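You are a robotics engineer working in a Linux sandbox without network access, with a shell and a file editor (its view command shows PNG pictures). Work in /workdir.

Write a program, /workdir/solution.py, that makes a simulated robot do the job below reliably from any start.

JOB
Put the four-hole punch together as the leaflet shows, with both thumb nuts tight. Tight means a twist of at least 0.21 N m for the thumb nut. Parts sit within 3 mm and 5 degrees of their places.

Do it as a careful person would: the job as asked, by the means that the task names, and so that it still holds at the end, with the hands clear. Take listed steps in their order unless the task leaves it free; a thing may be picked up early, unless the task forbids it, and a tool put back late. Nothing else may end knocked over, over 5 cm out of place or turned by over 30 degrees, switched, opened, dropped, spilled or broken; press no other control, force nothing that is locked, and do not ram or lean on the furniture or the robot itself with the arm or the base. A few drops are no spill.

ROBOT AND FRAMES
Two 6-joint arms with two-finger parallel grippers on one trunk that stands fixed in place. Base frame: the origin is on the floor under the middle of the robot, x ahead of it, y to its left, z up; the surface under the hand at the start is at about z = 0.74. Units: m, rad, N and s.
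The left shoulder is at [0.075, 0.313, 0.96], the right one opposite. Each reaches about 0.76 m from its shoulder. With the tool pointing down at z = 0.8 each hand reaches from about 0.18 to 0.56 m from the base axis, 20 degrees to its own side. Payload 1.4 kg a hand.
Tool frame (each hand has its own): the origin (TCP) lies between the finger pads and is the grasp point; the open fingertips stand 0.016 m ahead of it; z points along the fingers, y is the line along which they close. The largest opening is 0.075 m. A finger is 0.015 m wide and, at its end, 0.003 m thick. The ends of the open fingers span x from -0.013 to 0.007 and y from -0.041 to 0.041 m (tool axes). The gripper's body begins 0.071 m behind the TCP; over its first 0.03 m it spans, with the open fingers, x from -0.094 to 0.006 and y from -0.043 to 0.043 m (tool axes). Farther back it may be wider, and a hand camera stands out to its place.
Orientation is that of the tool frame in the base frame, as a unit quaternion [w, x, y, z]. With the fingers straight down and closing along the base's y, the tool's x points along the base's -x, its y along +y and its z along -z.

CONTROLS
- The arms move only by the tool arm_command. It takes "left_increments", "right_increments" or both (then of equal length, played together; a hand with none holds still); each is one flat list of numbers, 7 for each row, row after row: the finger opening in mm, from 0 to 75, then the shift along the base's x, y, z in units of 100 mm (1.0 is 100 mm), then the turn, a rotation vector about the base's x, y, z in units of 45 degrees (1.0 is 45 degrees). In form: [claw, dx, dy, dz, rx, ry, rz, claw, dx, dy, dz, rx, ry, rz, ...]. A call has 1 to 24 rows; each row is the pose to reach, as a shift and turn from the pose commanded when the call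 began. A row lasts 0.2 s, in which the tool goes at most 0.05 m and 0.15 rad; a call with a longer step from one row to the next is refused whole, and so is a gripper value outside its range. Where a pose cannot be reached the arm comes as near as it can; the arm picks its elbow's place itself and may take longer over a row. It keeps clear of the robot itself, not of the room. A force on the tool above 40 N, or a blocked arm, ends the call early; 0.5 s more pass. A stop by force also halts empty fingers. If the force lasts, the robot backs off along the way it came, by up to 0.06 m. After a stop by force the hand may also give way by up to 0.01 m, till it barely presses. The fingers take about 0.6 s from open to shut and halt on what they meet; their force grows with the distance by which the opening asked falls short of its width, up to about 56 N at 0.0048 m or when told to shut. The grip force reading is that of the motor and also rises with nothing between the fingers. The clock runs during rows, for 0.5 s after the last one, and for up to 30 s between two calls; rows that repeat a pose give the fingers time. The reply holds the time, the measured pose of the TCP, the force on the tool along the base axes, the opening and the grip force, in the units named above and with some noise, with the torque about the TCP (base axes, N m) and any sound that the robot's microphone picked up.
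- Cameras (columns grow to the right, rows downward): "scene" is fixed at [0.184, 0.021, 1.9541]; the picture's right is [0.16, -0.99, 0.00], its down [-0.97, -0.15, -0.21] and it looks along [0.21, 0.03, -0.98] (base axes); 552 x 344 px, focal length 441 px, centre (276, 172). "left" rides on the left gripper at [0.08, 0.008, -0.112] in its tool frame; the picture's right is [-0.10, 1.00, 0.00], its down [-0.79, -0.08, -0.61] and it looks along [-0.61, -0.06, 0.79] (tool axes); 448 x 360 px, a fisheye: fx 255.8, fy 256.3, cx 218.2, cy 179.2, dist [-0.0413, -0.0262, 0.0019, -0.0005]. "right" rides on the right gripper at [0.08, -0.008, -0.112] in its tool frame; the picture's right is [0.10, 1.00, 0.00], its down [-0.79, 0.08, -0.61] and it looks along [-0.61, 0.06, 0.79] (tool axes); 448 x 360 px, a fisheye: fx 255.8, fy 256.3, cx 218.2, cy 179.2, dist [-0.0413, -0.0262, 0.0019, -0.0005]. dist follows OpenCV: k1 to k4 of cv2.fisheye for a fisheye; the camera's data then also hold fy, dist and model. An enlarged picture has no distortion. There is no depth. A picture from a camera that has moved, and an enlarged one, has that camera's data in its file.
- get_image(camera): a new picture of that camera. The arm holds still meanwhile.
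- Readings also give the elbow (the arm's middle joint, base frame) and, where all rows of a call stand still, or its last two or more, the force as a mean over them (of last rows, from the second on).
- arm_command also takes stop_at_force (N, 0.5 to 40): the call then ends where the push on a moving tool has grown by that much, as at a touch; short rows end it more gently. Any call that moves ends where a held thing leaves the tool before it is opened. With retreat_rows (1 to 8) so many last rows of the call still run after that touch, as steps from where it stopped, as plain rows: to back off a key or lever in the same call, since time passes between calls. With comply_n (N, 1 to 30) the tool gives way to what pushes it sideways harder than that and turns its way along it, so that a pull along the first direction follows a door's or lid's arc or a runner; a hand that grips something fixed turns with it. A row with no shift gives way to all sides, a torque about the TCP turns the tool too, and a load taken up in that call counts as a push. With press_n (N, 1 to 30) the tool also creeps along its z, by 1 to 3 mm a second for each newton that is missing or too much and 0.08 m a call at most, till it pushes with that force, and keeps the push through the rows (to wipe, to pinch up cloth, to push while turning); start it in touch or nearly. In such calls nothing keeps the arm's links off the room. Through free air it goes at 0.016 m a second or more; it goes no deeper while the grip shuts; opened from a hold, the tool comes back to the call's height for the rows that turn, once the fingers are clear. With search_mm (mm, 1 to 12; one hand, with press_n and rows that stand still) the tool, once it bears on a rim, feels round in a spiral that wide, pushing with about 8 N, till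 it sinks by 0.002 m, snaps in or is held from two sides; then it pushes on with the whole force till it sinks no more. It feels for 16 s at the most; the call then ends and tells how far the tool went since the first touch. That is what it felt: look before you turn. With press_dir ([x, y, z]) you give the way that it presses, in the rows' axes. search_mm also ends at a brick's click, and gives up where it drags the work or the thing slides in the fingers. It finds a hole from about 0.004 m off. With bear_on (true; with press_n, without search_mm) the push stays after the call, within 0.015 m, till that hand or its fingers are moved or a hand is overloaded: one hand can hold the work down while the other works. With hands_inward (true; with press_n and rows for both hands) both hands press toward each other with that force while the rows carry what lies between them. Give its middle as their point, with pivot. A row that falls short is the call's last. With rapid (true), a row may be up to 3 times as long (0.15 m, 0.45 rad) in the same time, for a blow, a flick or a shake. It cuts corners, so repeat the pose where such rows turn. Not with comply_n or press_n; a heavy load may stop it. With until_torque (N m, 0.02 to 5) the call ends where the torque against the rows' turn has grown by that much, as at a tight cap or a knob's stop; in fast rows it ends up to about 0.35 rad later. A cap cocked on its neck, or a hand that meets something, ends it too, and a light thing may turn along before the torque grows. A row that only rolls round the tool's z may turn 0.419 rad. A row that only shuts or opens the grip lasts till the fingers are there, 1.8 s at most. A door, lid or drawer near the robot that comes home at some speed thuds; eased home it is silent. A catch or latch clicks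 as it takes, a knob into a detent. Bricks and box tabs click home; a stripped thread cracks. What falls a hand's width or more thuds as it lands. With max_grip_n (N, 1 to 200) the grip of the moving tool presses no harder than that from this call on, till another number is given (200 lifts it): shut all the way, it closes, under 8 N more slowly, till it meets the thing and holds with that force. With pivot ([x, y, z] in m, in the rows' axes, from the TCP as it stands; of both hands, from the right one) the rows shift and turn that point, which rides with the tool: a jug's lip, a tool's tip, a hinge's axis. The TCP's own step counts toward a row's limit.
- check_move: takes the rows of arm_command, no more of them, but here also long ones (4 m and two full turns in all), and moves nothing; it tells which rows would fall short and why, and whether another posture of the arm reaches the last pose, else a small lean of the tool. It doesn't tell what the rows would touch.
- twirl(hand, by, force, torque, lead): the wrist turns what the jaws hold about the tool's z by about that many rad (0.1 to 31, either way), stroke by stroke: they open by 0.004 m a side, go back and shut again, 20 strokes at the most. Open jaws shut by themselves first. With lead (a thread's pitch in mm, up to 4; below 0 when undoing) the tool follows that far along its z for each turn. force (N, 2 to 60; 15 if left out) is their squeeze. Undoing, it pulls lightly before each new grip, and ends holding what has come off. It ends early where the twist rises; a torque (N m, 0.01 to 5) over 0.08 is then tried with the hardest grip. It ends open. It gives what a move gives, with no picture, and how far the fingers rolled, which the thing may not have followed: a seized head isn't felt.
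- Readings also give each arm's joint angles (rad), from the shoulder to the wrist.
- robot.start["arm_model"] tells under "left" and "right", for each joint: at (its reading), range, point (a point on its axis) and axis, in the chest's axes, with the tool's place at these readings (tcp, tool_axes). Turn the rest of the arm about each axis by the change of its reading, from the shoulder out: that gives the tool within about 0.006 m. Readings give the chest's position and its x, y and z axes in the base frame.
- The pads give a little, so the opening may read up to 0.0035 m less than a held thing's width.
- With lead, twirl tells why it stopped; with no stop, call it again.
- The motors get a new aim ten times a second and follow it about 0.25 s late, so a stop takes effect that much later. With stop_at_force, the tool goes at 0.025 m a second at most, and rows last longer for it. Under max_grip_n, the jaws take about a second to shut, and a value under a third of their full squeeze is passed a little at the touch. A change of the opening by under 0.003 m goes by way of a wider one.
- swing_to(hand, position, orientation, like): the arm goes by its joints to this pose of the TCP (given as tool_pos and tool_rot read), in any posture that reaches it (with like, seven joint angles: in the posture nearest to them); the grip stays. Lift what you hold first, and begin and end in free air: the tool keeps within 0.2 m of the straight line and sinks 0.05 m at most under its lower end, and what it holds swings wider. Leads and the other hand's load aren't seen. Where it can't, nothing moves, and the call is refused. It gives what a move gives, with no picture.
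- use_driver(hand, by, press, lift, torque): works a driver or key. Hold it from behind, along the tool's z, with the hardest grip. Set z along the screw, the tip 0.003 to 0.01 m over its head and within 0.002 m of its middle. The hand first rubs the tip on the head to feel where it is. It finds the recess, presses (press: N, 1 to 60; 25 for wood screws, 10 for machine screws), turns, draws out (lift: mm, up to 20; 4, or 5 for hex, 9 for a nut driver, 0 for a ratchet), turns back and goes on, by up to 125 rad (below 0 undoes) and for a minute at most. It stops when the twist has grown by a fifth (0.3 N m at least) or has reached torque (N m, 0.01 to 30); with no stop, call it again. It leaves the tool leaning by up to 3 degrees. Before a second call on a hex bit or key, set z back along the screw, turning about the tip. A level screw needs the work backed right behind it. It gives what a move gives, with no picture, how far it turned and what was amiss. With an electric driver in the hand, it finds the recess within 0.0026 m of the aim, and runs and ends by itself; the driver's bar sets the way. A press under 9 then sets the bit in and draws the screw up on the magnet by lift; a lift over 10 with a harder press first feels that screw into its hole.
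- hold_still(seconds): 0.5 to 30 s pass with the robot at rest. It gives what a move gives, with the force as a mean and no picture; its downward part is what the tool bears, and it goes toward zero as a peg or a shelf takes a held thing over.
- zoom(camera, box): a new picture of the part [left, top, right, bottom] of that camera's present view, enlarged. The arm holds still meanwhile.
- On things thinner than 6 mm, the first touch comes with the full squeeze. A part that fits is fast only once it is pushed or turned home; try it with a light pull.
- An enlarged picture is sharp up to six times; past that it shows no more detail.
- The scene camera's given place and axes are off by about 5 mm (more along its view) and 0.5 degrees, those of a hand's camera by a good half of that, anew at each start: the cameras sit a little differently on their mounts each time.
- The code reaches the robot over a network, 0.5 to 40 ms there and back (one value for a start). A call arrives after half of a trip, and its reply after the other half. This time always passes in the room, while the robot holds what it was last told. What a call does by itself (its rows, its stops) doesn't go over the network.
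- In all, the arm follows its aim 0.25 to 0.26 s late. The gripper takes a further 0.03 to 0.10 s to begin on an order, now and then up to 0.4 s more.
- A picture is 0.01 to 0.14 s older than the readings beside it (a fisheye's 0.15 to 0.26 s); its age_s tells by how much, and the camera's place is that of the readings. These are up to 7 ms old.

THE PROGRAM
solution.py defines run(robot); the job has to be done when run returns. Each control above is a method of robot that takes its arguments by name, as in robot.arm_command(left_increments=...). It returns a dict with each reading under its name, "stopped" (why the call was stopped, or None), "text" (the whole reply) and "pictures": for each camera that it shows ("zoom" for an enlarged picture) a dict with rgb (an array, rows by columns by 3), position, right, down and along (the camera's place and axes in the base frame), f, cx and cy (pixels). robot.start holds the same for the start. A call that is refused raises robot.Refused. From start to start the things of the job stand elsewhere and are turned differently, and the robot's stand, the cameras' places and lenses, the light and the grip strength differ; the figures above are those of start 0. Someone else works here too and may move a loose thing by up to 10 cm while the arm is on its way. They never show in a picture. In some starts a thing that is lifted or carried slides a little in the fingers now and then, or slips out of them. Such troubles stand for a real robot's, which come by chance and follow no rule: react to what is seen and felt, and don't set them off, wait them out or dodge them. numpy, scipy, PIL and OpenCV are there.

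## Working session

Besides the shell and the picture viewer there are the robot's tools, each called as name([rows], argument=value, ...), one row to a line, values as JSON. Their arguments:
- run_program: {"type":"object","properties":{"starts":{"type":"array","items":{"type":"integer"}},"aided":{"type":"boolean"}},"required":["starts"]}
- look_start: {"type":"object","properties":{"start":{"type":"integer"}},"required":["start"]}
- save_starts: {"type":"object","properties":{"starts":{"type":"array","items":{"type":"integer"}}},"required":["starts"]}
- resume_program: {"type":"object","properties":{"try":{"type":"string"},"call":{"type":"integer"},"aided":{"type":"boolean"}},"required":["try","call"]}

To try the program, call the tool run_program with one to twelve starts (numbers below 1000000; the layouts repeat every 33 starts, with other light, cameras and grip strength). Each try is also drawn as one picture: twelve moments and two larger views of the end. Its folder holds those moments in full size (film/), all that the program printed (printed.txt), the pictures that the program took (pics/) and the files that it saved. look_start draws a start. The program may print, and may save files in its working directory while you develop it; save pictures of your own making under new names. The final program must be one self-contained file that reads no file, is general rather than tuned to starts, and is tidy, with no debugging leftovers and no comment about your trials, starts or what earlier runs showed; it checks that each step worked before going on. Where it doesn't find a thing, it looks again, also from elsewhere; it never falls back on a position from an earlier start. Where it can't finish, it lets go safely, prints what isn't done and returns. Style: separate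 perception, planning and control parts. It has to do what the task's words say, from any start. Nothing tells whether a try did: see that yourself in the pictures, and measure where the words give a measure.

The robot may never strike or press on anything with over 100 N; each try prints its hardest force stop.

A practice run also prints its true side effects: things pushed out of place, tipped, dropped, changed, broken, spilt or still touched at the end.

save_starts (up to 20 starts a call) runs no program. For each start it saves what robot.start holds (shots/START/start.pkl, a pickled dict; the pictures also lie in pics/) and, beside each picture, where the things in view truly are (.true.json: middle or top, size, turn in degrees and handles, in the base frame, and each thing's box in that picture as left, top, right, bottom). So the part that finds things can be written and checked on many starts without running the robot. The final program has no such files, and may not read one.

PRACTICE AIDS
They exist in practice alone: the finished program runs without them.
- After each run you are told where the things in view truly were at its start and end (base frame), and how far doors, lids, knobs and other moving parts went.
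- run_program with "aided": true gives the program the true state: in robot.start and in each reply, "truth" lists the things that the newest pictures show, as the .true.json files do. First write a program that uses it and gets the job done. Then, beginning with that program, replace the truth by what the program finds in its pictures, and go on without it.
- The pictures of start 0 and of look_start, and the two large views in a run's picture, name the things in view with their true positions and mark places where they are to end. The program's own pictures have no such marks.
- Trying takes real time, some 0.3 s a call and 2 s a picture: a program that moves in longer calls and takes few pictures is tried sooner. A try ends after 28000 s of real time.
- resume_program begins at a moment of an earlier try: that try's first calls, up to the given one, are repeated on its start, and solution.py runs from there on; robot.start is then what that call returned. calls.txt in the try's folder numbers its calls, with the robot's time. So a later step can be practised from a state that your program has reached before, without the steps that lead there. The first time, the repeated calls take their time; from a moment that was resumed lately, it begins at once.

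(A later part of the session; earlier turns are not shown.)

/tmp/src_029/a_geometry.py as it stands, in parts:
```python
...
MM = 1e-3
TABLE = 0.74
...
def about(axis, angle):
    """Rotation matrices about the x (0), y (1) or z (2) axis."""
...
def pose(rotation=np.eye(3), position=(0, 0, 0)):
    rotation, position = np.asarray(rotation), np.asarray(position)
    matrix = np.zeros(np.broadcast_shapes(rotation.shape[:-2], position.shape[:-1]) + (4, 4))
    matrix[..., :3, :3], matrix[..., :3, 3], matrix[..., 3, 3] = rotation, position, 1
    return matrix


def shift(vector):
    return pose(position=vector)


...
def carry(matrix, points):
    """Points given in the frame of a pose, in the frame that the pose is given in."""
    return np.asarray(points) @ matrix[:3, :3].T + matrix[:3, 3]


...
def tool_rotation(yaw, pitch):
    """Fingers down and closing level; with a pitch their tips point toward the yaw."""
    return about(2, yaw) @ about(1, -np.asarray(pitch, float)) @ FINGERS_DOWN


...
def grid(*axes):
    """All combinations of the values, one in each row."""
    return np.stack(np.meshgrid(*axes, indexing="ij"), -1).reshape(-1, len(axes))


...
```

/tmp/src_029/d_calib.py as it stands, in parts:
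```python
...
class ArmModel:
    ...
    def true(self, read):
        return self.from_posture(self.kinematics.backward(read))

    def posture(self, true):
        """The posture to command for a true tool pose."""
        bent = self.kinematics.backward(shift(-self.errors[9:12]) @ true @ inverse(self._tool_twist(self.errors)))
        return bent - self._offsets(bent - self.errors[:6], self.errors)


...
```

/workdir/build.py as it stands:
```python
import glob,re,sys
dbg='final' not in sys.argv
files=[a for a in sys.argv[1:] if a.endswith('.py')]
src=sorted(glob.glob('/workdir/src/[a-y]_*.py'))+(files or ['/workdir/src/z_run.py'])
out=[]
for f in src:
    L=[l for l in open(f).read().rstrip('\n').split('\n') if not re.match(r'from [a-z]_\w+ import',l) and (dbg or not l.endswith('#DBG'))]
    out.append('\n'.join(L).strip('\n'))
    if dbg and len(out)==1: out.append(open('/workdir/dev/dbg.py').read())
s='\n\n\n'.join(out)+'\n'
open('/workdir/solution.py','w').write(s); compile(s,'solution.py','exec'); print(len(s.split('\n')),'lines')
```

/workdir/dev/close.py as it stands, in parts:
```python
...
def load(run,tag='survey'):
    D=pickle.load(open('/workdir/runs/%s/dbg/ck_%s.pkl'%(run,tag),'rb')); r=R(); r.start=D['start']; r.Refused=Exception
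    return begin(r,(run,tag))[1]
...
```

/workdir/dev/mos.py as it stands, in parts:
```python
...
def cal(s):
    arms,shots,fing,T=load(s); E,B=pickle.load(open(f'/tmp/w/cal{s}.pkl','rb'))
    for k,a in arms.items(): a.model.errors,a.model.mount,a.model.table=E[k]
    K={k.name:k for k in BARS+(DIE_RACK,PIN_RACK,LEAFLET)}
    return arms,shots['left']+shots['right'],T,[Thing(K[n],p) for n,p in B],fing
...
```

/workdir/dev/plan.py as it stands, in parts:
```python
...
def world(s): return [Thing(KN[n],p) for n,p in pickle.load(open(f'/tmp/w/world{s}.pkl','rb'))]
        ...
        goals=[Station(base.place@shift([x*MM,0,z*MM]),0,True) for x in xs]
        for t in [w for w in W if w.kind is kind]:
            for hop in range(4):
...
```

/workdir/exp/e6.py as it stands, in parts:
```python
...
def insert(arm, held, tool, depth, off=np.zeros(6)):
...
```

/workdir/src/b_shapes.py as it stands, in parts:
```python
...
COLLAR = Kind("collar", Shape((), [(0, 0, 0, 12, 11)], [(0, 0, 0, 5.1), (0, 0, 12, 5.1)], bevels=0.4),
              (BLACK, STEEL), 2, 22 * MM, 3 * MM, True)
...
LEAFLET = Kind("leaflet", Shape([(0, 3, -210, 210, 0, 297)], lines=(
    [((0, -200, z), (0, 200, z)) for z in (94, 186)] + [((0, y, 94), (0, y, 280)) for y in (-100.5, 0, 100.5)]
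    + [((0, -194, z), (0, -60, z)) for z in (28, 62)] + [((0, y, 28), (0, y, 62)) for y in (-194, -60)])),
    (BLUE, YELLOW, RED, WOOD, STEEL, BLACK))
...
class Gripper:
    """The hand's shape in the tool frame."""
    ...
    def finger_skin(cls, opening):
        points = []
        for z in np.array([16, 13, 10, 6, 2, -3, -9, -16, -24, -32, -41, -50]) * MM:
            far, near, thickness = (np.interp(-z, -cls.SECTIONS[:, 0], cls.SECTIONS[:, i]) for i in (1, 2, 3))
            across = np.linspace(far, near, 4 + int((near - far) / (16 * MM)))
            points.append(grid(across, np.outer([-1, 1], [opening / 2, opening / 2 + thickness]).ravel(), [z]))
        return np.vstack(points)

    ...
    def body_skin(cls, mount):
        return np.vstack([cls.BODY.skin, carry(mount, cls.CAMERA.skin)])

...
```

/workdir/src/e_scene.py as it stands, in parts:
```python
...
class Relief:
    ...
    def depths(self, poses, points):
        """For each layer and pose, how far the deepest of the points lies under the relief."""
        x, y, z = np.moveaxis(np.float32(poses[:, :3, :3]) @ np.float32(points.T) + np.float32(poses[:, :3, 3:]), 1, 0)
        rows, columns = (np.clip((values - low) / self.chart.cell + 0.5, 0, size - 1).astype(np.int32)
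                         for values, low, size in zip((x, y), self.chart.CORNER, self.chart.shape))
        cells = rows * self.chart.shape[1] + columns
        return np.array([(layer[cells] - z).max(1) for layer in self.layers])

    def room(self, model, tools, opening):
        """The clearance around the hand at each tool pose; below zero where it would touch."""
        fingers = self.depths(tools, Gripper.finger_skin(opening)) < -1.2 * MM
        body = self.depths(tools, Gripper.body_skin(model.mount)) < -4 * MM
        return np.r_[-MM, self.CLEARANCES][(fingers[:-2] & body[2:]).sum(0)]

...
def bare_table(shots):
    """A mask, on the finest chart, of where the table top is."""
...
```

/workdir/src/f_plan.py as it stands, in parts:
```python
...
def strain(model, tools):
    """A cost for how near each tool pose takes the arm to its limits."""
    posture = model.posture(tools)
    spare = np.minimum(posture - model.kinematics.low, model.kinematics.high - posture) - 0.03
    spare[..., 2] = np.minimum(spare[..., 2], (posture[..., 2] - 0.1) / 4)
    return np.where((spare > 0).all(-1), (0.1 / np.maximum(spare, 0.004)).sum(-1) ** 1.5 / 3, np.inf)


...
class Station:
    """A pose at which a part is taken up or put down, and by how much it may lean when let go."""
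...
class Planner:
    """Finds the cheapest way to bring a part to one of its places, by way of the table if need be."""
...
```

```bash
cd /workdir/dev && cat > /tmp/rk.py <<'E'
import sys; sys.path.insert(0,'/workdir/dev')
from plan import *
s=17
arms,S,T,things,fing=cal(s); W=world(s); models=[a.model for a in arms.values()]; bare=bare_table(S)
t=[w for w in W if w.kind is COLLAR and w.middle[0]>.75][0]
print([(x['name'],x['centre']) for x in T if 'collar' in x['name']])
P=Planner(models,t,[w for w in W if w is not t],bare)
print([(w.kind.name,(w.middle*1e3).round()) for w in W if np.linalg.norm(w.middle-t.middle)<.15])
m=models[0]
middle, corners = t.middle, t.corners
print(m.kinematics.low,m.kinematics.high)
for yaw in np.radians([0,15]):
    ahead = about(2, yaw)[:, 0]
    pitches, rolls = grid(np.radians(np.arange(0, 86, 5)), [np.pi / 2]).T
    sunk=8*MM
    behind = ((corners - middle) @ ahead).max() + 7 * MM + sunk * np.tan(pitches + 0.17).clip(0, 2)
    tips = np.r_[middle[:2], corners[:, 2].max() - sunk] + np.outer(behind, ahead)
    tools = pose(tool_rotation(yaw + 0 * pitches, pitches) @ about(2, rolls), tips) @ shift([0, 0, -16 * MM])
    for p,tl,st,r in zip(pitches,tools,strain(m,tools),P.relief.room(m,tools,0)): print(round(np.degrees(p)),tl[:3,3].round(3),m.posture(tl).round(2),st,r)
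tools=P.tools(Station(t.place)).reshape(-1,4,4)
po=m.posture(tools); ok=tools[:,2,2]<-.1
i=np.argsort(-np.nan_to_num(po[:,2],nan=-9)*ok)[:10]
for k in i: print(np.degrees(np.arccos(-tools[k,2,2])).round(),po[k].round(2),strain(m,tools[k]),P.relief.room(m,tools[k][None],COLLAR.width+.004))
E
OMP_NUM_THREADS=1 python3 /tmp/rk.py; cat ../src/a_geometry.py | sed -n 95,190p
```

```text
[('spacer collar', [0.785, 0.346, 0.746]), ('spacer collar', [0.713, 0.364, 0.746])]
[('collar', array([784., 346., 746.])), ('collar', array([712., 363., 745.]))]
[-3.  -1.5 -0.2 -1.5 -1.5 -2.1] [2.6 2.1 2.8 1.5 1.5 2.1]
0 [0.8 0.3 0.8] [-0.   1.5 -0.   1.3  0.  -1.6] inf -0.001
5 [0.8 0.3 0.8] [-0.   1.5 -0.   1.3  0.  -1.6] inf -0.001
10 [0.8 0.3 0.8] [-0.   1.5 -0.   1.2  0.  -1.6] inf -0.001
15 [0.8 0.3 0.8] [-0.   1.5 -0.   1.1  0.  -1.6] inf -0.001
20 [0.8 0.3 0.8] [-0.   1.5 -0.   1.   0.  -1.6] inf -0.001
25 [0.8 0.3 0.8] [-0.   1.5 -0.   0.9  0.  -1.6] inf -0.001
30 [0.8 0.3 0.8] [-0.   1.6 -0.   0.8  0.  -1.6] inf -0.001
35 [0.8 0.3 0.8] [-0.   1.6 -0.   0.7  0.  -1.6] inf -0.001
40 [0.8 0.3 0.8] [-0.   1.6 -0.   0.6  0.  -1.6] inf -0.001
45 [0.8 0.3 0.8] [-0.   1.6 -0.   0.4  0.  -1.6] inf -0.001
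50 [0.8 0.3 0.8] [-0.   1.7 -0.   0.3  0.  -1.6] inf -0.001
55 [0.8 0.3 0.8] [-0.   1.7 -0.   0.2  0.  -1.6] inf -0.001
60 [0.8 0.3 0.8] [-0.   1.6  0.2 -0.   0.  -1.6] 5.848030853894243 -0.001
65 [0.8 0.3 0.8] [-0.   1.6  0.4 -0.2  0.  -1.6] 1.0707632650516188 -0.001
70 [0.8 0.3 0.7] [-0.   1.6  0.4 -0.4  0.  -1.6] 0.8381310144599946 -0.001
75 [0.8 0.3 0.7] [-0.   1.6  0.5 -0.6  0.  -1.6] 0.8262692235729493 -0.001
80 [0.8 0.3 0.7] [-0.   1.7  0.4 -0.7  0.  -1.6] 0.9658639143421713 -0.001
85 [0.8 0.3 0.7] [-0.   1.7  0.6 -0.9  0.  -1.6] 0.6860830290790162 -0.001
0 [0.8 0.4 0.8] [ 0.   1.5 -0.   1.4  0.  -1.3] inf -0.001
5 [0.8 0.4 0.8] [-0.   1.5 -0.   1.3  0.1 -1.3] inf -0.001
10 [0.8 0.4 0.8] [-0.   1.5 -0.   1.2  0.1 -1.3] inf -0.001
15 [0.8 0.3 0.8] [-0.   1.5 -0.   1.1  0.1 -1.3] inf -0.001
20 [0.8 0.3 0.8] [-0.   1.5 -0.   1.   0.1 -1.3] inf -0.001
25 [0.8 0.3 0.8] [-0.   1.5 -0.   0.9  0.1 -1.3] inf -0.001
30 [0.8 0.3 0.8] [-0.   1.6 -0.   0.8  0.2 -1.3] inf -0.001
35 [0.8 0.3 0.8] [-0.   1.6 -0.   0.7  0.2 -1.3] inf -0.001
40 [0.8 0.3 0.8] [-0.   1.6 -0.   0.6  0.2 -1.3] inf -0.001
45 [0.8 0.4 0.8] [-0.   1.6 -0.   0.5  0.2 -1.3] inf -0.001
50 [0.8 0.4 0.8] [-0.1  1.6 -0.   0.3  0.3 -1.4] inf -0.001
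55 [0.8 0.4 0.8] [-0.1  1.7 -0.   0.2  0.3 -1.4] inf -0.001
60 [0.8 0.4 0.8] [-0.1  1.7 -0.   0.1  0.3 -1.4] inf -0.001
65 [0.8 0.4 0.8] [-0.1  1.8 -0.  -0.   0.3 -1.4] inf -0.001
70 [0.8 0.4 0.7] [-0.1  1.8 -0.  -0.2  0.3 -1.4] inf -0.001
75 [0.8 0.4 0.7] [-0.1  1.9 -0.  -0.3  0.3 -1.5] inf -0.001
80 [0.8 0.4 0.7] [-0.1  1.9 -0.  -0.4  0.3 -1.5] inf -0.001
85 [0.8 0.3 0.7] [-0.1  1.8  0.2 -0.7  0.4 -1.5] 2.7774941883337676 -0.001
60.0 [ 0.1  1.4  0.9 -0.5 -0.1  3.1] inf [-0.]
67.0 [ 0.1  1.5  0.8 -0.7 -0.1  3.1] inf [-0.]
82.0 [ 0.1  1.4  0.8 -0.9 -0.1  0. ] 0.34459162281236444 [-0.]
60.0 [ 0.   1.4  0.8 -0.4  0.2 -3. ] inf [-0.]
67.0 [ 0.   1.5  0.8 -0.6  0.2 -3. ] inf [-0.]
82.0 [ 0.   1.4  0.8 -0.8  0.2  0. ] 0.3543741926938122 [-0.]
52.0 [ 0.1  1.4  0.8 -0.2 -0.   3.1] inf [-0.]
75.0 [ 0.1  1.4  0.8 -0.6 -0.1 -0. ] 0.33219718185811353 [-0.]
75.0 [ 0.   1.4  0.8 -0.6  0.2  0.1] 0.34309382607898525 [-0.]
60.0 [ 0.1  1.4  0.8 -0.4 -0.3  3. ] inf [-0.]
def yaw_of(matrix):
    return np.arctan2(matrix[..., 1, 0], matrix[..., 0, 0])


def tool_rotation(yaw, pitch):
    """Fingers down and closing level; with a pitch their tips point toward the yaw."""
    return about(2, yaw) @ about(1, -np.asarray(pitch, float)) @ FINGERS_DOWN


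def unit(vector):
    return vector / (np.linalg.norm(vector, axis=-1, keepdims=True) + 1e-12)


def rotation_onto(start, end):
    """The least rotation that takes one unit vector to another."""
    axis = np.cross(start, end)
    sine = np.linalg.norm(axis, axis=-1, keepdims=True)
    axis = np.where(sine > 1e-9, unit(axis), [1.0, 0.0, 0.0])
    return turn(axis * np.arctan2(sine, np.sum(start * end, -1, keepdims=True)))


def angle_between(a, b):
    return np.arccos(np.clip(np.sum(unit(a) * unit(b), -1), -1, 1))


def wrap(angle):
    return (angle + np.pi) % (2 * np.pi) - np.pi


def grid(*axes):
    """All combinations of the values, one in each row."""
    return np.stack(np.meshgrid(*axes, indexing="ij"), -1).reshape(-1, len(axes))


class Kinematics:
    """Closed-form kinematics of one arm.

    A posture is (azimuth, shoulder, elbow, wrist pitch, wrist swing, roll), the
    same for both arms, with the elbow at zero when it is straight.
    """

    JOINTS = [0, 1, 3, 4, 5, 6]

    def __init__(self, model, chest):
        at, limits, points, axes = (np.array(model[key], float)[self.JOINTS]
                                    for key in ("at", "range", "point", "axis"))
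        tool_axes = np.array(model["tool_axes"], float).T
        outward = unit(np.cross(axes[1], UP))
        links = np.diff(points, axis=0) @ np.array([outward, UP]).T
        self.shoulder = np.r_[points[0, :2], points[1, 2]] + chest
        self.offset = links[0, 0]
        self.upper, self.fore = np.linalg.norm(links[1:3], axis=1)
        self.bend = at[1] + at[2] - np.arctan2(*links[2])
        pitch = at[1:4].sum()
        self.drop = links[3] @ [np.sin(pitch), np.cos(pitch)]
        wrist = points[3] + self.drop * (np.sin(pitch) * outward + np.cos(pitch) * UP)
        self.tool = tool_axes.T @ (np.array(model["tcp"]) - wrist)
        self.signs = np.sign([axes[0, 2], 1, 1, 1, axes[4] @ outward, -axes[5] @ tool_axes[:, 2]])
        self.zeros = np.array([0, 0, self.bend, 0, np.pi / 2, 0])
        self.low, self.high = np.sort((limits.T - self.zeros) * self.signs, axis=0)

    def readings(self, posture):
        """The seven joint angles as the robot counts them."""
        return np.insert(posture * self.signs + self.zeros, 2, 0.0)

    def forward(self, posture):
        azimuth, lean, elbow, wrist, swing, roll = np.moveaxis(posture, -1, 0)
        pitch = lean + elbow + self.bend + wrist
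        links = ((self.upper, lean), (self.fore, lean + elbow), (self.drop, pitch))
        out = self.offset + sum(length * np.sin(angle) for length, angle in links)
        up = sum(length * np.cos(angle) for length, angle in links)
        rotation = (about(2, azimuth) @ about(1, pitch - np.pi) @ about(0, swing)
                    @ about(2, roll) @ FINGERS_DOWN)
        centre = self.shoulder + np.stack([out * np.cos(azimuth), out * np.sin(azimuth), up], -1)
        return pose(rotation, centre + rotation @ self.tool)

    def jacobian(self, posture):
        """The tool's turn and shift for each radian of each joint, one joint in each row."""
        posture = posture[..., None, :]
        return twist_between(self.forward(posture), self.forward(posture + 1e-5 * np.eye(6))) / 1e-5

    def backward(self, tool):
        """The posture for a tool pose; beyond reach its elbow is straight."""
        x, y, z = np.moveaxis(tool[..., :3, 3] - tool[..., :3, :3] @ self.tool - self.shoulder, -1, 0)
        azimuth = np.arctan2(y, x)
        hand = about(2, -azimuth) @ tool[..., :3, :3] @ FINGERS_DOWN
        pitch = np.pi + np.arctan2(hand[..., 0, 2], hand[..., 2, 2])
        swing = np.arcsin(np.clip(-hand[..., 1, 2], -1, 1))
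        roll = np.arctan2(hand[..., 1, 0], hand[..., 1, 1])
        out = np.hypot(x, y) - self.offset - self.drop * np.sin(pitch)
        up = z - self.drop * np.cos(pitch)
        cosine = (out ** 2 + up ** 2 - self.upper ** 2 - self.fore ** 2) / (2 * self.upper * self.fore)
        elbow = np.arccos(np.clip(cosine, -1, 1))
        lean = np.arctan2(out, up) - np.arctan2(self.fore * np.sin(elbow),
                                                self.upper + self.fore * np.cos(elbow))
        return np.stack([azimuth, lean, elbow, pitch - lean - elbow - self.bend, swing, roll], -1)
```

```bash
cd /workdir && sed -n 1,260p src/e_scene.py
```

```text
from d_calib import *  #DBG


# =============================================================================
# Perception: finding the things on the table
# =============================================================================

# The spread of a pose that is known to lie flat at its height.
LEVEL = np.array([1e-4, 1e-4, 0.05, 0.01, 0.01, 1e-5])


class Chart:
    """A grid over the table, seen from above: rows run along x, columns along y."""

    CORNER, SIZE = np.array([0.10, -0.80]), np.array([0.76, 1.60])

    def __init__(self, cell):
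        self.cell = cell
        self.shape = tuple(np.round(self.SIZE / cell).astype(int))

    def point(self, index):
        """The x and y of a cell given by its flat index."""
        return self.CORNER + np.stack(np.unravel_index(index, self.shape), -1) * self.cell

    def pixels(self, points):
        return ((np.asarray(points)[..., :2] - self.CORNER) / self.cell)[..., ::-1]

    def disc(self, radius):
        steps = np.arange(-int(radius / self.cell), int(radius / self.cell) + 1) * self.cell
        return (np.hypot(*np.meshgrid(steps, steps)) <= radius).astype(np.uint8)

    def votes(self, sheets, height):
        """How many pictures show each material in each cell of the level plane at that height."""
        plane = np.array([[0, self.cell, self.CORNER[0]], [self.cell, 0, self.CORNER[1]],
                          [0, 0, TABLE + height], [0, 0, 1]])
        one_vote = np.eye(8, dtype=np.uint8).view(np.uint64)[:, 0]
        total = np.zeros(self.shape, np.uint64)
        for sheet in sheets:
            warp = sheet.lens @ inverse(sheet.shot.tool @ sheet.shot.model.mount)[:3] @ plane
            total += one_vote[cv2.warpPerspective(sheet.materials, warp, self.shape[::-1],
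                                                  flags=cv2.WARP_INVERSE_MAP | cv2.INTER_NEAREST)]
        return total.view(np.uint8).reshape(self.shape + (8,)).astype(np.float32)

    def shares(self, sheets, height, doubt=0.01):
        """The share of the pictures that show each material, less where there are few."""
        votes = self.votes(sheets, height)
        return votes / (votes[..., BARE:].sum(2, keepdims=True) + doubt)

    def match(self, share, box, yaws):
        """The level pose at which a rectangle is best filled by a share, and best stands out."""
        steps = np.arange(-0.21, 0.2101, self.cell)
        best = (-np.inf, None)
        near_robot = int((0.2 - self.CORNER[0]) / self.cell)
        for yaw in yaws:
            local = grid(steps, steps) @ about(2, yaw)[:2, :2]
            outside = (np.abs(local - box[:2].mean(1)) - np.diff(box[:2])[:, 0] / 2).max(1)
            inner, rim = outside < 0, (outside >= 0) & (outside < 14 * MM)
            kernel = np.float32(inner / inner.sum() - 0.7 * rim / rim.sum()).reshape(len(steps), -1)
            response = cv2.filter2D(share, -1, kernel, borderType=cv2.BORDER_REPLICATE)
            response[:near_robot] = 0
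            if response.max() > best[0]:
                best = (response.max(), on_table(*self.point(response.argmax()), yaw))
        return best


class Relief:
    """The height of all things over the table, widened by each of a few clearances."""

    CLEARANCES = np.array([0, 2, 4, 6, 10, 14, 20]) * MM

    def __init__(self, things):
        self.chart = Chart(2 * MM)
        heights = np.full(self.chart.shape, TABLE, np.float32)
        pieces = [(piece[:, 2].max() + (3 * MM if thing.kind.small and not thing.seated else 0), piece)
                  for thing in things for piece in thing.pieces]
        for top, piece in sorted(pieces, key=lambda pair: pair[0]):
            paint_hull(heights, self.chart.pixels(piece), float(top))
        self.layers = np.array([cv2.dilate(heights, self.chart.disc(c + 1e-6)).ravel() for c in self.CLEARANCES])

    def depths(self, poses, points):
        """For each layer and pose, how far the deepest of the points lies under the relief."""
        x, y, z = np.moveaxis(np.float32(poses[:, :3, :3]) @ np.float32(points.T) + np.float32(poses[:, :3, 3:]), 1, 0)
        rows, columns = (np.clip((values - low) / self.chart.cell + 0.5, 0, size - 1).astype(np.int32)
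                         for values, low, size in zip((x, y), self.chart.CORNER, self.chart.shape))
        cells = rows * self.chart.shape[1] + columns
        return np.array([(layer[cells] - z).max(1) for layer in self.layers])

    def room(self, model, tools, opening):
        """The clearance around the hand at each tool pose; below zero where it would touch."""
        fingers = self.depths(tools, Gripper.finger_skin(opening)) < -1.2 * MM
        body = self.depths(tools, Gripper.body_skin(model.mount)) < -4 * MM
        return np.r_[-MM, self.CLEARANCES][(fingers[:-2] & body[2:]).sum(0)]

    def blocks_view(self, model, tools, height):
        """Whether something hides the grasp point of each tool pose from the camera, raised by a height."""
        eyes = raised(tools @ model.mount, height)[:, :3, 3]
        parts = np.linspace(0.15, 1, 12)[:, None, None]
        points = (parts * eyes + (1 - parts) * tools[:, :3, 3]).reshape(-1, 3)
        return (self.depths(shift(points), np.zeros((1, 3)))[2] > 0).reshape(len(parts), -1).any(0)


@dataclass
class Sheet:
    """The materials in one picture, less those that known things account for."""

    shot: Shot
    lens: np.ndarray
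    materials: np.ndarray


def sheets_of(shots, known=()):
    return [Sheet(shot, np.array([[view.focal, 0, view.centre[0]], [0, view.focal, view.centre[1]], [0, 0, 1]]),
                  view.unexplained(known)) for shot in shots for view in shot.views()]


def align_wrist(model, shots):
    """Find the wrist's offsets roughly: those at which the pictures agree best on the coloured things."""
    chart, sheets = Chart(7 * MM), sheets_of(shots)

    def agreement(offsets):
        model.errors = model.USUAL.copy()
        model.errors[3:6] = offsets
        model.errors[9:12] -= model.miss_in_middle(model.errors)
        votes = chart.votes(sheets, 12 * MM)
        coloured = votes[..., BLUE:STEEL]
        return (coloured * (coloured - 1)).sum() / (1 + ((votes[..., BARE:].sum(2) - 1) * coloured.sum(2)).sum())

    best = np.zeros(3)
    for joint, step, count in ((0, 0.03, 7), (1, 0.02, 5), (2, 0.02, 5), (0, 0.012, 3), (1, 0.01, 2), (2, 0.01, 2)):
        best = max(best + np.outer(np.arange(-count, count + 1) * step, np.eye(3)[joint]), key=agreement)
    agreement(best)


def spot_large(shots, kind, known, materials=(), heights=(0,), within=None):
    """A rough place for a bar or a rack by its colour; None if there is no such patch.

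    It may show other materials too, lie at one of several heights, and have to lie within a mask.
    """
    chart, box, sheets = Chart(6 * MM), kind.shape.boxes[0], sheets_of(shots, known)
    matches = []
    for height in heights:
        share = chart.shares(sheets, height + 0.7 * box[2, 1], 0.3)[..., [kind.materials[0], *materials]].sum(2)
        if within is not None:
            share *= cv2.resize(np.uint8(within), chart.shape[::-1])
        for thing in known:
            if thing.kind.materials[0] == kind.materials[0]:
                paint_hull(share, chart.pixels(thing.pieces[0]), 0)
        matches.append(chart.match(share, box, np.radians(np.arange(-90, 90, 3))))
    score, place = max(matches, key=lambda match: match[0])
    log('spot', kind.name, '%.2f' % score, place[:2, 3] * 1e3, '%.0f' % np.degrees(yaw_of(place)))  #DBG
    return Thing(kind, place) if score > 0.3 else None


def end_for_end(thing):
    """The pose of a bar turned round within its own outline."""
    middle = shift(thing.shape.middle)
    return thing.place @ middle @ pose(about(2, np.pi)) @ inverse(middle)


def sight(shots, things, reach, swing=0.0):
    """Find bars and racks by their edges in each shot that shows enough of them."""
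    sightings = []
    for shot in shots:
        for thing in things:
            views = [view.crop(thing.bounds, reach + 0.2 * swing) for view in shot.views() if view.takes_in(thing)]
            others = [other for other in things if other is not thing]
            if sum(Trace.of(view, thing.shape, thing.place, others).lengths.sum() for view in views) > 350:
                fit = locate(views, thing.shape, thing.place, [0.02] * 3 + [reach] * 3, reach, others, swing)
                if fit.share > 0.45:
                    sightings.append(Sighting.of(shot.model, shot.posture, thing, views[0].camera, fit))
    return sightings


def best_reading(shots, choices, others=()):
    """Of several things that fill one outline, the one whose holes the pictures show."""
    scores = np.zeros(len(choices))
    nudges = grid([0], [0], [0], *[[-1.5 * MM, 0, 1.5 * MM]] * 2, [0])
    for view in views_of(shots):
        view = view.crop(choices[0].bounds, 5 * MM)
        for index, thing in enumerate(choices):
            holes = Shape(rims=thing.shape.rims / MM)
            length = Trace.of(view, holes, thing.place, others).lengths.sum()
            if length > 20:
                scores[index] += length * (edge_scores([view], holes, thing.place, nudges, MM, others).max() - 0.3)
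    log('reading', [t.kind.name for t in choices], scores)  #DBG
    return choices[scores.argmax()]


def right_way_round(shots, thing, kinds, others):
    ways = [Thing(kind, place) for kind in kinds for place in (thing.place, end_for_end(thing))]
    return best_reading(shots, ways, others)


def find_bars(models, shots, known):
    """Find the four bars, and calibrate the arms by them."""
    bars = []
    for kind in (BASE, BED, HANDLE, GUIDE):
        bars += filter(None, [spot_large(shots, kind, known + bars)])
    calibrate(models, sight(shots, bars, 18 * MM, 0.04))
    for bar in bars:
        if not bar.kind.reversible:
            bar.place = right_way_round(shots, bar, [bar.kind], [other for other in bars if other is not bar]).place
    calibrate(models, sight(shots, bars, 5 * MM))
    return bars


def resting(thing, others):
    """The pose in which a thing, let fall straight down, lies lowest on the table and the others."""
    middle = thing.middle
    level = shift(middle) @ pose(rotation_onto(thing.place[:3, 2], UP)) @ shift(-middle) @ thing.place
    leans = np.zeros((1, 3)) if thing.kind.small else grid(np.arange(-3, 4) * 0.1, np.arange(-30, 31) * 0.01, [0])
    places = shift(middle) @ pose(turn(leans @ level[:3, :3].T)) @ shift(-middle) @ level
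    depths = Relief(others).depths(places, thing.shape.skin)[1]
    best = (depths + 10 * MM * np.abs(leans[:, 0])).argmin()
    return raised(places[best], depths[best])


def find_bar(shots, kind, known, within):
    """Find one bar, which may lie on other things, with arms that are calibrated; None if it isn't seen."""
    bar = spot_large(shots, kind, known, heights=np.arange(4) * 20 * MM, within=within)
    if bar is None:
        return None
    views = best_views(shots, bar.middle, 0.22, 6)
    fits = [locate(views, bar.shape, bar.place, LEVEL, 12 * MM, known, 0.04)]
    for reach in (12 * MM, 5 * MM):
        fits.append(locate(views, bar.shape, resting(bar, known), [0.1, 0.05, 0.05, 0.01, 0.01, 0.005], reach, known,
                           3 * reach, level=reach > 5 * MM))
        bar.place = fits[-1].place
    fit = max(fits, key=lambda fit: fit.share + 0.05 * (fit is fits[0]))
    log('bar fits', ['%.2f' % f.share for f in fits], fit.place[:3, 3] * 1e3); show('bar', views[:3], [Thing(kind, fit.place)])  #DBG
    if fit.share < 0.3:
        return None
    bar.place = fit.place
    return bar if kind.reversible else right_way_round(shots, bar, [kind], known)


def find_punch(shots, punch, others, within):
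    """The motion that the base, first in the punch, has made with the parts on it; None if it isn't seen."""
    base = punch[0]
    seen = spot_large(shots, BASE, others, [part.kind.materials[0] for part in punch[1:] if not part.kind.small],
                      within=within)
    views, fits = best_views(shots, (seen or base).middle, 0.25, 6), []
    turned = [] if seen is None else sorted((seen.place, end_for_end(seen)),
                                            key=lambda place: -place[:3, 0] @ base.place[:3, 0])
    for place in [base.place] + turned[:1]:
        parts = [Thing(part.kind, place @ inverse(base.place) @ part.place) for part in punch[1:]]
        fits.append(locate(views, base.shape, place, LEVEL, 15 * MM, others + parts, 0.04))
    fit = max(fits, key=lambda fit: fit.share)
    log('punch fits', ['%.2f' % f.share for f in fits], twist_between(base.place, fit.place) * 1e3)  #DBG
    return fit.place @ inverse(base.place) if fit.share > 0.3 else None


def find_racks(shots, known):
    racks = []
    while len(racks) < 2 and (rack := spot_large(shots, DIE_RACK, known + racks)):
        views = best_views(shots, rack.middle, 0.15, 6)
        rack.place = refine(views, Shape([PLATE]), rack.place, LEVEL, 6 * MM, known).place
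        racks.append(right_way_round(shots, rack, (DIE_RACK, PIN_RACK), known))
    return racks
```

```bash
cd /workdir/dev && cat >> /tmp/rk.py <<'E'
print('----')
for w in W:
    if not w.kind.small: print(w.kind.name,(w.middle*1e3).round(),(w.corners.min(0)*1e3).round(),(w.corners.max(0)*1e3).round())
pitches=np.radians([0,65]); rolls=np.array([np.pi/2]*2); ahead=np.array([1.,0,0])
behind = ((corners - middle) @ ahead).max() + 7 * MM + sunk * np.tan(pitches + 0.17).clip(0, 2)
tips = np.r_[middle[:2], corners[:, 2].max() - sunk] + np.outer(behind, ahead)
tools = pose(tool_rotation(0 + 0 * pitches, pitches) @ about(2, rolls), tips) @ shift([0, 0, -16 * MM])
print(tips*1e3, corners[:,2].max()*1e3, TABLE)
print(P.relief.depths(tools,Gripper.finger_skin(0))*1e3); print(P.relief.depths(tools,Gripper.body_skin(m.mount))*1e3)
E
OMP_NUM_THREADS=1 python3 /tmp/rk.py | sed -n '/----/,$p'; grep -n "class Gripper" -A62 ../src/b_shapes.py; ls ../shots/17 ../shots/17/pics
```

```text
----
base [345.  54. 772.] [ 275. -130.  740.] [414. 239. 805.]
paper bed [453. 289. 749.] [281. 260. 740.] [625. 318. 758.]
handle bar [ 493. -245.  750.] [ 355. -265.  740.] [ 632. -224.  760.]
guide bar [ 464. -178.  748.] [ 291. -195.  740.] [ 636. -161.  756.]
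die rack [485. 416. 751.] [360. 370. 740.] [610. 461. 762.]
pin rack [ 396. -349.  754.] [ 266. -413.  740.] [ 527. -285.  767.]
robot [-16.   0. 908.] [-200. -437.  796.] [ 167.  437. 1020.]
leaflet [787.  57. 869.] [ 684. -162.  739.] [890. 275. 999.]
[[803.1 345.9 743.6]
 [817.8 345.9 743.6]] 751.5933004519702 0.74
[[198.6 120.8]
 [198.6 120.8]
 [198.6 120.8]
 [198.6 125.7]
 [198.6 147.3]
 [198.6 164.5]
 [207.6 168.9]]
[[179.6 104.3]
 [179.6 114. ]
 [179.6 114.7]
 [179.6 114.7]
 [179.6 125.2]
 [179.6 135.6]
 [179.6 137.1]]
243:class Gripper:
244-    """The hand's shape in the tool frame."""
245-
246-    # Sections of a finger from its tip back: z, x of the far edge, x of the near edge, thickness.
247-    SECTIONS = np.array([(16, -7, 6, 2.8), (0, -19, 6.5, 5.5), (-10, -28, 7, 7.5), (-25, -45, 7, 14),
248-                         (-40, -70, 7, 21), (-50, -96, 7, 25), (-62, -96, 7, 26)]) * MM
249-    BODY = Shape([(-96, 7, -46, 46, -84, -60), (-92, -60, -16, 16, -115, -85), (-15, 85, -5, 5, -128, -117)],
250-                 [(-44, 0, -190, -85, 31)])
251-    CAMERA = Shape([(-14, 14, -14, 14, -24, 0)])
252-
253-    @classmethod
254-    def finger_pieces(cls, opening):
255-        pieces = []
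256-        for side in (-1, 1):
257-            rings = [grid([far, near], side * (opening / 2 + np.array([0, thickness])), [z])
258-                     for z, far, near, thickness in cls.SECTIONS]
259-            pieces += [np.vstack(pair) for pair in zip(rings, rings[1:])]
260-        return pieces
261-
262-    @classmethod
263-    def finger_skin(cls, opening):
264-        points = []
265-        for z in np.array([16, 13, 10, 6, 2, -3, -9, -16, -24, -32, -41, -50]) * MM:
266-            far, near, thickness = (np.interp(-z, -cls.SECTIONS[:, 0], cls.SECTIONS[:, i]) for i in (1, 2, 3))
267-            across = np.linspace(far, near, 4 + int((near - far) / (16 * MM)))
268-            points.append(grid(across, np.outer([-1, 1], [opening / 2, opening / 2 + thickness]).ravel(), [z]))
269-        return np.vstack(points)
270-
271-    @classmethod
272-    def body_skin(cls, mount):
273-        return np.vstack([cls.BODY.skin, carry(mount, cls.CAMERA.skin)])
274-
275-    @staticmethod
276-    def finger_outline(opening):
277-        """The edges of both fingers that stand out in the hand's camera."""
278-        corners = np.array([(-45, 0, -35), (-6.5, 0, 16), (5.5, 0, 16), (5.5, 2.5, 16), (6, 7, -10), (6.5, 15, -29)])
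279-        chains = [(corners + [0, opening / MM / 2, 0]) * [1, side, 1] for side in (-1, 1)]
280-        return Shape(lines=[line for chain in chains for line in zip(chain, chain[1:])])
../shots/17:
pics
start.pkl

../shots/17/pics:
000_left.json
000_left.png
000_left.true.json
000_right.json
000_right.png
000_right.true.json
000_scene.json
000_scene.png
000_scene.true.json
```

View /workdir/shots/17/pics/000_scene.png

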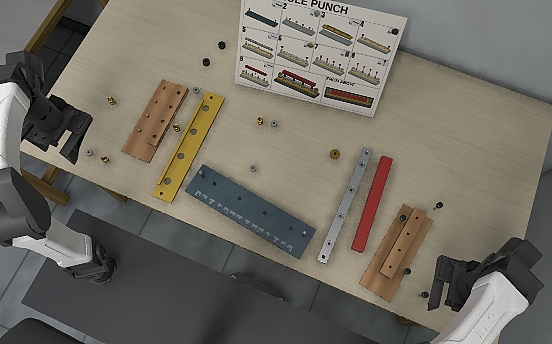

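```bash
cd /workdir && sed -n 150,242p src/b_shapes.py; sed -n 260,300p src/e_scene.py; python3 - <<'E'
import json
for s in (17,8,0,3):
    T=json.load(open(f'/workdir/shots/{s}/pics/000_scene.true.json'))
    T=T if isinstance(T,list) else T.get('things',T)
    print(s,[ (t['name'],t.get('centre'),t.get('size'),t.get('yaw')) for t in T if 'leaf' in t['name'] or 'sheet' in t['name'] or 'manual' in t['name']], set(t['name'] for t in T))
E
```

```text
STUDS = (-158, 158)
BASE = Kind("base", Shape([(-180, 180, -58, 32, 0, 16)], [(x, 0, 16, 65, 3.95) for x in STUDS],
                          [(x, 0, 16, 5.3) for x in HOLES]), (BLUE,), 1, 90 * MM)
BED = Kind("paper bed", Shape([(-172, 172, -36, 22, 0, 10), (-140, 140, 14.3, 22, 10, 18.5)], (),
                              [(x, 0, 10, 9.85) for x in HOLES] + [(x, 0, 10, 4.8) for x in STUDS]),
           (YELLOW, WOOD), 1, 58 * MM, 2.5 * MM, weight=2.0)
GUIDE = Kind("guide bar", Shape([(-172, 172, -13, 13, 0, 16)], (),
                                [(x, 0, 16, 9) for x in HOLES] + [(x, 0, 13, 3.3) for x in HOLES]
                                + [(x, 0, 16, 4.8) for x in STUDS]),
             (STEEL, BLACK, BLUE), 1, 26 * MM, 3 * MM, True, weight=3.0)
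HANDLE = Kind("handle bar", Shape([(-138, 138, -15.5, 15.5, 0, 20)]), (RED, WOOD), 1, 31 * MM, 3 * MM, True,
              weight=1.5)

# The frame of a small part lies in the middle of its lower face, with z along its axis.
DIE = Kind("die", Shape((), [(0, 0, 0, 7, 5), (0, 0, 7, 17, 9.1)], [(0, 0, 0, 3.15), (0, 0, 17, 3.15)],
                        bevels=[(0.8, 0), (0.6, 0.6)]), (STEEL, BLACK), 4, 18 * MM, 9 * MM)
COLLAR = Kind("collar", Shape((), [(0, 0, 0, 12, 11)], [(0, 0, 0, 5.1), (0, 0, 12, 5.1)], bevels=0.4),
              (BLACK, STEEL), 2, 22 * MM, 3 * MM, True)
NUT = Kind("thumb nut", Shape((), [(0, 0, 0, 4, 8), (0, 0, 4, 13, 14)], [(0, 0, 0, 4.2), (0, 0, 13, 4.2)],
                              bevels=[(0, 0), (0, 0.6)]), (YELLOW, WOOD, BLACK), 2, 28 * MM, 4 * MM)
SPRING = Kind("spring", Shape((), [(0, 0, 0, 26, 7.4)], bevels=0.4), (YELLOW, WOOD, BLACK), 4, 15 * MM, 11 * MM, True)
PIN = Kind("pin", Shape((), [(0, 0, 0, 37, 3), (0, 0, 37, 49, 7.9)], bevels=[(0.9, 0), (0, 1.3)]),
           (BLACK, STEEL), 4, 16 * MM, 39 * MM)
BARS = (BASE, BED, GUIDE, HANDLE)
SMALL_PARTS = (DIE, COLLAR, NUT, SPRING, PIN)

# What else stands on the table.
SLOTS = (-50, 0, 50, 100)
PLATE = (-125, 125, -45, 45, 0, 5)
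DIE_RACK = Kind("die rack", Shape([PLATE, (-75, 125, -41, -6.5, 5, 13)], [(x, 25, 5, 22, 3.5) for x in SLOTS],
                                  [(x, -24, 13, 5.3) for x in SLOTS]), (WOOD,))
PIN_RACK = Kind("pin rack", Shape([PLATE, (-75, 125, -17, 17, 5, 27)], (), [(x, 0, 27, 3.4) for x in SLOTS]),
                (WOOD,))
LEAFLET = Kind("leaflet", Shape([(0, 3, -210, 210, 0, 297)], lines=(
    [((0, -200, z), (0, 200, z)) for z in (94, 186)] + [((0, y, 94), (0, y, 280)) for y in (-100.5, 0, 100.5)]
    + [((0, -194, z), (0, -60, z)) for z in (28, 62)] + [((0, y, 28), (0, y, 62)) for y in (-194, -60)])),
    (BLUE, YELLOW, RED, WOOD, STEEL, BLACK))
LEAFLET_LEAN = pose(about(1, 0.51))
TRUNK = Kind("robot", Shape([(-200, 167, -437, 437, 56, 122)], [(60, y, 122, 280, 55) for y in (-300, 300)]),
             (BLUE, STEEL, BLACK))


@dataclass(eq=False)
class Thing:
    """Something at a place; once it is seated it belongs to the punch."""

    kind: Kind
    place: np.ndarray
    seated: bool = False

    @property
    def shape(self):
        return self.kind.shape

    @property
    def middle(self):
        return carry(self.place, self.shape.middle)

    @property
    def bulk(self):
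        """The middle of a bar, or of the thick piece of a small part."""
        return carry(self.place, self.shape.cylinders[-1, 2:4].mean() * UP) if self.kind.small else self.middle

    @property
    def bounds(self):
        return carry(self.place, self.shape.bounds)

    @property
    def corners(self):
        return carry(self.place, self.shape.corners)

    @property
    def pieces(self):
        return [carry(self.place, piece) for piece in self.shape.pieces]

    @property
    def tilt(self):
        return angle_between(self.place[:3, 2], UP)

    def hides(self, points, eye, margin=0.8 * MM):
        back = inverse(self.place)
        return self.shape.hides(carry(back, points), carry(back, eye), margin)

    def contains(self, points, margin):
        return self.hides(points, points + 1e-6, margin)

    def tops_under(self, point):
        """The heights of the flat tops that lie under or over a point."""
        local, boxes = carry(inverse(self.place), point), self.shape.boxes
        inside = ((boxes[:, :2, 0] < local[:2]) & (local[:2] < boxes[:, :2, 1])).all(1)
        return [carry(self.place, [*local[:2], top])[2] for top in boxes[inside, 2, 1]]




def find_leaflet(shots, known):
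    """Find the leaflet by the red bars in its lowest row of pictures, then by its lines."""
    chart = Chart(6 * MM)
    share = np.ascontiguousarray(chart.shares(sheets_of(shots, known), 47 * MM, 0.5)[..., RED])
    score, place = chart.match(share, np.array([[16, 38], [-177, 85]]) * MM, np.radians(np.arange(-30, 31, 3)))
    views = best_views(shots, carry(place, [0.04, 0, 0.07]), 0.35, 5, known)
    fit = locate(views, LEAFLET.shape, place @ LEAFLET_LEAN, LEVEL, 70 * MM, known, 0.15)
    log('leaflet %.2f %.2f' % (score, fit.share), place[:2, 3] * 1e3, fit.place[:2, 3] * 1e3, '%.0f' % np.degrees(yaw_of(fit.place)))  #DBG
    return Thing(LEAFLET, fit.place) if fit.share > 0.35 else None


def bare_table(shots):
    """A mask, on the finest chart, of where the table top is."""
    chart = Chart(8 * MM)
    bare = np.uint8(chart.shares(sheets_of(shots), 0, 0.5)[..., BARE] > 0.6)
    _, labels, sizes, _ = cv2.connectedComponentsWithStats(cv2.morphologyEx(bare, cv2.MORPH_OPEN, chart.disc(16 * MM)))
    top = np.zeros(Chart(2 * MM).shape, np.uint8)
    paint_hull(top, 4 * np.argwhere(labels == 1 + sizes[1:, cv2.CC_STAT_AREA].argmax())[:, ::-1], 1)
    return top > 0


def best_views(shots, point, radius, count, others=()):
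    """The views that show a point in the most detail, cropped to a radius around it."""
    around = point + grid(*[[-8 * MM, 8 * MM]] * 2, [0])
    ranked = []
    for view in views_of(shots):
        if view.local(point)[2] > 0.05 and view.shows(view.project(around)).all():
            hidden = np.zeros(len(around), bool)
            for other in others:
                if np.linalg.norm(other.middle - point) < 0.25:
                    hidden |= other.hides(around, view.eye)
            size = np.linalg.norm(point - view.eye) / view.focal
            ranked.append((size * (1 + 2 * hidden.mean()), len(ranked), view))
    return [view.crop([point], radius) for _, _, view in sorted(ranked)[:count]]


# -- small parts ----------------------------------------------------------------

# How much each material at a pixel speaks for a piece of a small part; bright steel mirrors what is near.
17 [] {'return spring', 'spacer collar', 'punch base', 'paper bed', 'punch pin', 'punch die'}
8 [] {'return spring', 'spacer collar', 'punch base', 'paper bed', 'punch pin', 'punch die'}
0 [] {'return spring', 'spacer collar', 'punch base', 'paper bed', 'punch pin', 'punch die'}
3 [] {'return spring', 'spacer collar', 'punch base', 'paper bed', 'punch pin', 'punch die'}
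```

```bash
cd /workdir/dev && sed -i 's/for t in \[w for w in W if w.kind is kind\]:/for t in sorted([w for w in W if w.kind is kind],key=lambda w:w.middle[0]):/' plan.py && (OMP_NUM_THREADS=1 timeout 500 python3 plan.py 17 18 10 2>&1 | tail -40) & cd /workdir && (python3 build.py && cd dev && OMP_NUM_THREADS=1 timeout 560 python3 fake.py 2>&1 | tail -5); wait
```

```text
2841 lines
== start 17 base [357.5  52.4] -98 bare [ 600 1408]
  FAIL collar [783.8 345.9 745.6] tilt 0 take [inf inf] leave [array([2.3, 1.6])]
  thumb nut  [ 587. -102.] t0 cost 6.7 R pitch  30 elbow 1.01 room 10 -> [458.  54.] R pitch  30 elbow 1.25 0.6s
== start 18 base [477.7 -79.4] -90 bare [ 600 1408]
  collar     [616. 331.] t24 cost 11.1 L pitch  22 elbow 0.59 room 4 -> [477.  79.] L pitch  45 elbow 1.86 0.1s
  collar     [624.  57.] t0 cost 11.2 R pitch  45 elbow 0.29 room 10 -> [ 478. -237.] R pitch  45 elbow 2.11 0.0s
  thumb nut  [ 441. -410.] t4 cost 6.9 R pitch  19 elbow 1.55 room 10 -> [352.  66.] R pitch  15 elbow 1.22 0.6s
  spring     [477. 253.] t88 cost 13.8 L pitch  36 elbow 1.03 room 4 -> [478. -39.] L pitch  52 elbow 0.77 0.6s
== start 10 base [378.8  53.1] -90 bare [ 704 1408]
  thumb nut  [ 493. -371.] t0 cost 6.2 R pitch  15 elbow 1.37 room 10 -> [250.  70.] R pitch  15 elbow 1.56 0.6s
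  pin        [ 275. -401.] t180 cost 37.0 R pitch  37 elbow 1.78 room 10 -> [488.  43.] R pitch  48 elbow 1.21 1.4s
  pin        [500.  64.] t82 cost 11.4 L pitch  31 elbow 0.96 room 10 -> [379. 173.] L pitch  52 elbow 1.80 0.1s
758.3000000000008 586 13.868948747
```

```bash
cd /workdir/dev && cat > /tmp/rk.py <<'E'
import sys; sys.path.insert(0,'/workdir/dev')
from plan import *
np.set_printoptions(precision=3,suppress=True,linewidth=200)
s=17
arms,S,T,things,fing=cal(s); W=world(s); models=[a.model for a in arms.values()]; bare=bare_table(S)
t=[w for w in W if w.kind is COLLAR and w.middle[0]>.75][0]
P=Planner(models,t,[w for w in W if w.kind is not COLLAR],bare)
m=models[0]
middle, corners = t.middle, t.corners
for yaw in np.radians([0,15,-15]):
    ahead = about(2, yaw)[:, 0]
    pitches, rolls = grid(np.radians(np.arange(55, 81, 5)), [-np.pi/2,np.pi / 2]).T
    sunk=8*MM
    behind = ((corners - middle) @ ahead).max() + 7 * MM + sunk * np.tan(pitches + 0.17).clip(0, 2)
    tips = np.r_[middle[:2], corners[:, 2].max() - sunk] + np.outer(behind, ahead)
    tools = pose(tool_rotation(yaw + 0 * pitches, pitches) @ about(2, rolls), tips) @ shift([0, 0, -16 * MM])
    for p,ro,tl,st,r,f,b in zip(pitches,rolls,tools,strain(m,tools),P.relief.room(m,tools,0),P.relief.depths(tools,Gripper.finger_skin(0)).T,P.relief.depths(tools,Gripper.body_skin(m.mount)).T): print(round(np.degrees(p)),round(ro,1),round(st,1),r,(f[:3]*1e3).round(),(b[2:5]*1e3).round())
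E
OMP_NUM_THREADS=1 python3 /tmp/rk.py
```

```text
55 -1.6 inf -0.001 [-1. -1. -1.] [20. 34. 35.]
55 1.6 inf -0.001 [111. 132. 132.] [119. 119. 131.]
60 -1.6 inf -0.001 [-1. -1. -1.] [29. 29. 37.]
60 1.6 5.8 -0.001 [115. 115. 115.] [111. 113. 123.]
65 -1.6 4.1 -0.001 [-1. -1. -1.] [33. 33. 38.]
65 1.6 1.1 -0.001 [121. 121. 121.] [115. 115. 125.]
70 -1.6 1.5 -0.001 [-1. -1. -1.] [34. 34. 43.]
70 1.6 0.8 -0.001 [127. 127. 127.] [122. 122. 132.]
75 -1.6 1.4 -0.001 [3. 3. 3.] [35. 44. 53.]
75 1.6 0.8 -0.001 [133. 133. 133.] [129. 129. 140.]
80 -1.6 2.1 -0.001 [10. 10. 10.] [42. 54. 64.]
80 1.6 1.0 -0.001 [139. 139. 139.] [137. 137. 158.]
55 -1.6 inf -0.001 [-1. -1. -1.] [63. 77. 77.]
55 1.6 inf -0.001 [154. 176. 180.] [153. 162. 162.]
60 -1.6 1.2 -0.001 [-1. -1. -1.] [66. 72. 72.]
60 1.6 inf -0.001 [159. 181. 181.] [149. 156. 161.]
65 -1.6 0.8 -0.001 [-1. -1. -1.] [68. 72. 76.]
65 1.6 inf -0.001 [165. 165. 186.] [157. 158. 159.]
70 -1.6 0.7 -0.001 [-1. -1. -1.] [69. 78. 86.]
70 1.6 inf -0.001 [170. 171. 191.] [165. 165. 176.]
75 -1.6 0.7 -0.001 [3. 3. 3.] [75. 79. 96.]
75 1.6 inf -0.001 [176. 176. 197.] [172. 172. 183.]
80 -1.6 0.8 -0.001 [10. 10. 10.] [ 85.  88. 107.]
80 1.6 inf -0.001 [182. 182. 202.] [180. 180. 201.]
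55 -1.6 inf 0.006 [-1. -1. -1.] [-10. -10. -10.]
55 1.6 inf -0.001 [68. 89. 89.] [66. 76. 88.]
60 -1.6 inf -0.001 [-1. -1. -1.] [-2. -2. -2.]
60 1.6 1.2 -0.001 [71. 71. 71.] [68. 70. 80.]
65 -1.6 inf -0.001 [-1. -1. -1.] [6. 6. 6.]
65 1.6 0.8 -0.001 [77. 78. 78.] [63. 72. 82.]
70 -1.6 inf -0.001 [-1. -1. -1.] [14. 14. 14.]
70 1.6 0.7 -0.001 [82. 84. 84.] [57. 78. 89.]
75 -1.6 inf -0.001 [3. 3. 3.] [21. 21. 21.]
75 1.6 0.7 -0.001 [66. 90. 90.] [63. 85. 96.]
80 -1.6 inf -0.001 [10. 10. 10.] [29. 29. 29.]
80 1.6 0.8 -0.001 [68. 96. 96.] [ 70.  92. 115.]
```

```bash
cd /workdir/dev && cat >> /tmp/rk.py <<'E'
print('---')
L=[w for w in W if w.kind is LEAFLET][0]
print(L.place, len(L.pieces)); print([(p.min(0)*1e3).round().tolist()+(p.max(0)*1e3).round().tolist() for p in L.pieces][:4])
ahead=np.array([1.,0,0]); tips=np.array([.818,.346,.7436]); tool=pose(tool_rotation(0,np.radians(65))@about(2,-np.pi/2),tips)@shift([0,0,-.016])
pts=carry(tool,Gripper.body_skin(m.mount)); d=P.relief.depths(shift(pts),np.zeros((1,3)))[2]; i=np.argsort(-d)[:4]; print(pts[i],d[i],Gripper.body_skin(m.mount)[i])
E
OMP_NUM_THREADS=1 python3 /tmp/rk.py | sed -n '/---/,$p'; grep -n "def pieces" -B1 -A22 ../src/b_shapes.py | head -60
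```

```text
---
[[ 0.864 -0.142  0.483  0.714]
 [ 0.124  0.99   0.069  0.046]
 [-0.488  0.     0.873  0.74 ]
 [ 0.     0.     0.     1.   ]] 12
[[684.0, -162.0, 739.0, 758.0, 256.0, 762.0], [696.0, -160.0, 760.0, 770.0, 258.0, 783.0], [708.0, -158.0, 782.0, 782.0, 260.0, 805.0], [720.0, -157.0, 803.0, 794.0, 261.0, 826.0]]
[[0.703 0.256 0.772]
 [0.715 0.254 0.797]
 [0.707 0.255 0.78 ]
 [0.711 0.255 0.789]] [0.033 0.029 0.025 0.016] [[ 0.09   0.023 -0.1  ]
 [ 0.092 -0.005 -0.1  ]
 [ 0.091  0.014 -0.1  ]
 [ 0.091  0.004 -0.1  ]]
84-    @cached_property
85:    def pieces(self):
86-        """The corner points of each convex piece; tall boxes come in slices."""
87-        pieces = []
88-        for x, y, (bottom, top) in self.boxes:
89-            levels = np.linspace(bottom, top, 2 + int((top - bottom) / (25 * MM)))
90-            pieces += [grid(x, y, pair) for pair in zip(levels, levels[1:])]
91-        return pieces + [np.vstack([self._circle(x, y, z, radius)[0] for z in (bottom, top)])
92-                         for x, y, bottom, top, radius in self.cylinders]
93-
94-    @cached_property
95-    def corners(self):
96-        return np.vstack(self.pieces)
97-
98-    @cached_property
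99-    def skin(self):
100-        """Points all over the surface, a good centimetre apart."""
101-        points = []
102-        for box in self.boxes:
103-            block = grid(*[np.linspace(low, high, 2 + int((high - low) / (13 * MM))) for low, high in box])
104-            points.append(block[np.isclose(block[..., None], box).any((1, 2))])
105-        for x, y, bottom, top, radius in self.cylinders:
106-            points += [self._circle(x, y, z, radius)[0][::3]
107-                       for z in np.linspace(bottom, top, 2 + int((top - bottom) / (13 * MM)))]
--
221-    @property
222:    def pieces(self):
223-        return [carry(self.place, piece) for piece in self.shape.pieces]
224-
225-    @property
226-    def tilt(self):
227-        return angle_between(self.place[:3, 2], UP)
228-
229-    def hides(self, points, eye, margin=0.8 * MM):
230-        back = inverse(self.place)
231-        return self.shape.hides(carry(back, points), carry(back, eye), margin)
232-
233-    def contains(self, points, margin):
234-        return self.hides(points, points + 1e-6, margin)
235-
236-    def tops_under(self, point):
237-        """The heights of the flat tops that lie under or over a point."""
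238-        local, boxes = carry(inverse(self.place), point), self.shape.boxes
239-        inside = ((boxes[:, :2, 0] < local[:2]) & (local[:2] < boxes[:, :2, 1])).all(1)
240-        return [carry(self.place, [*local[:2], top])[2] for top in boxes[inside, 2, 1]]
241-
242-
243-class Gripper:
244-    """The hand's shape in the tool frame."""
```

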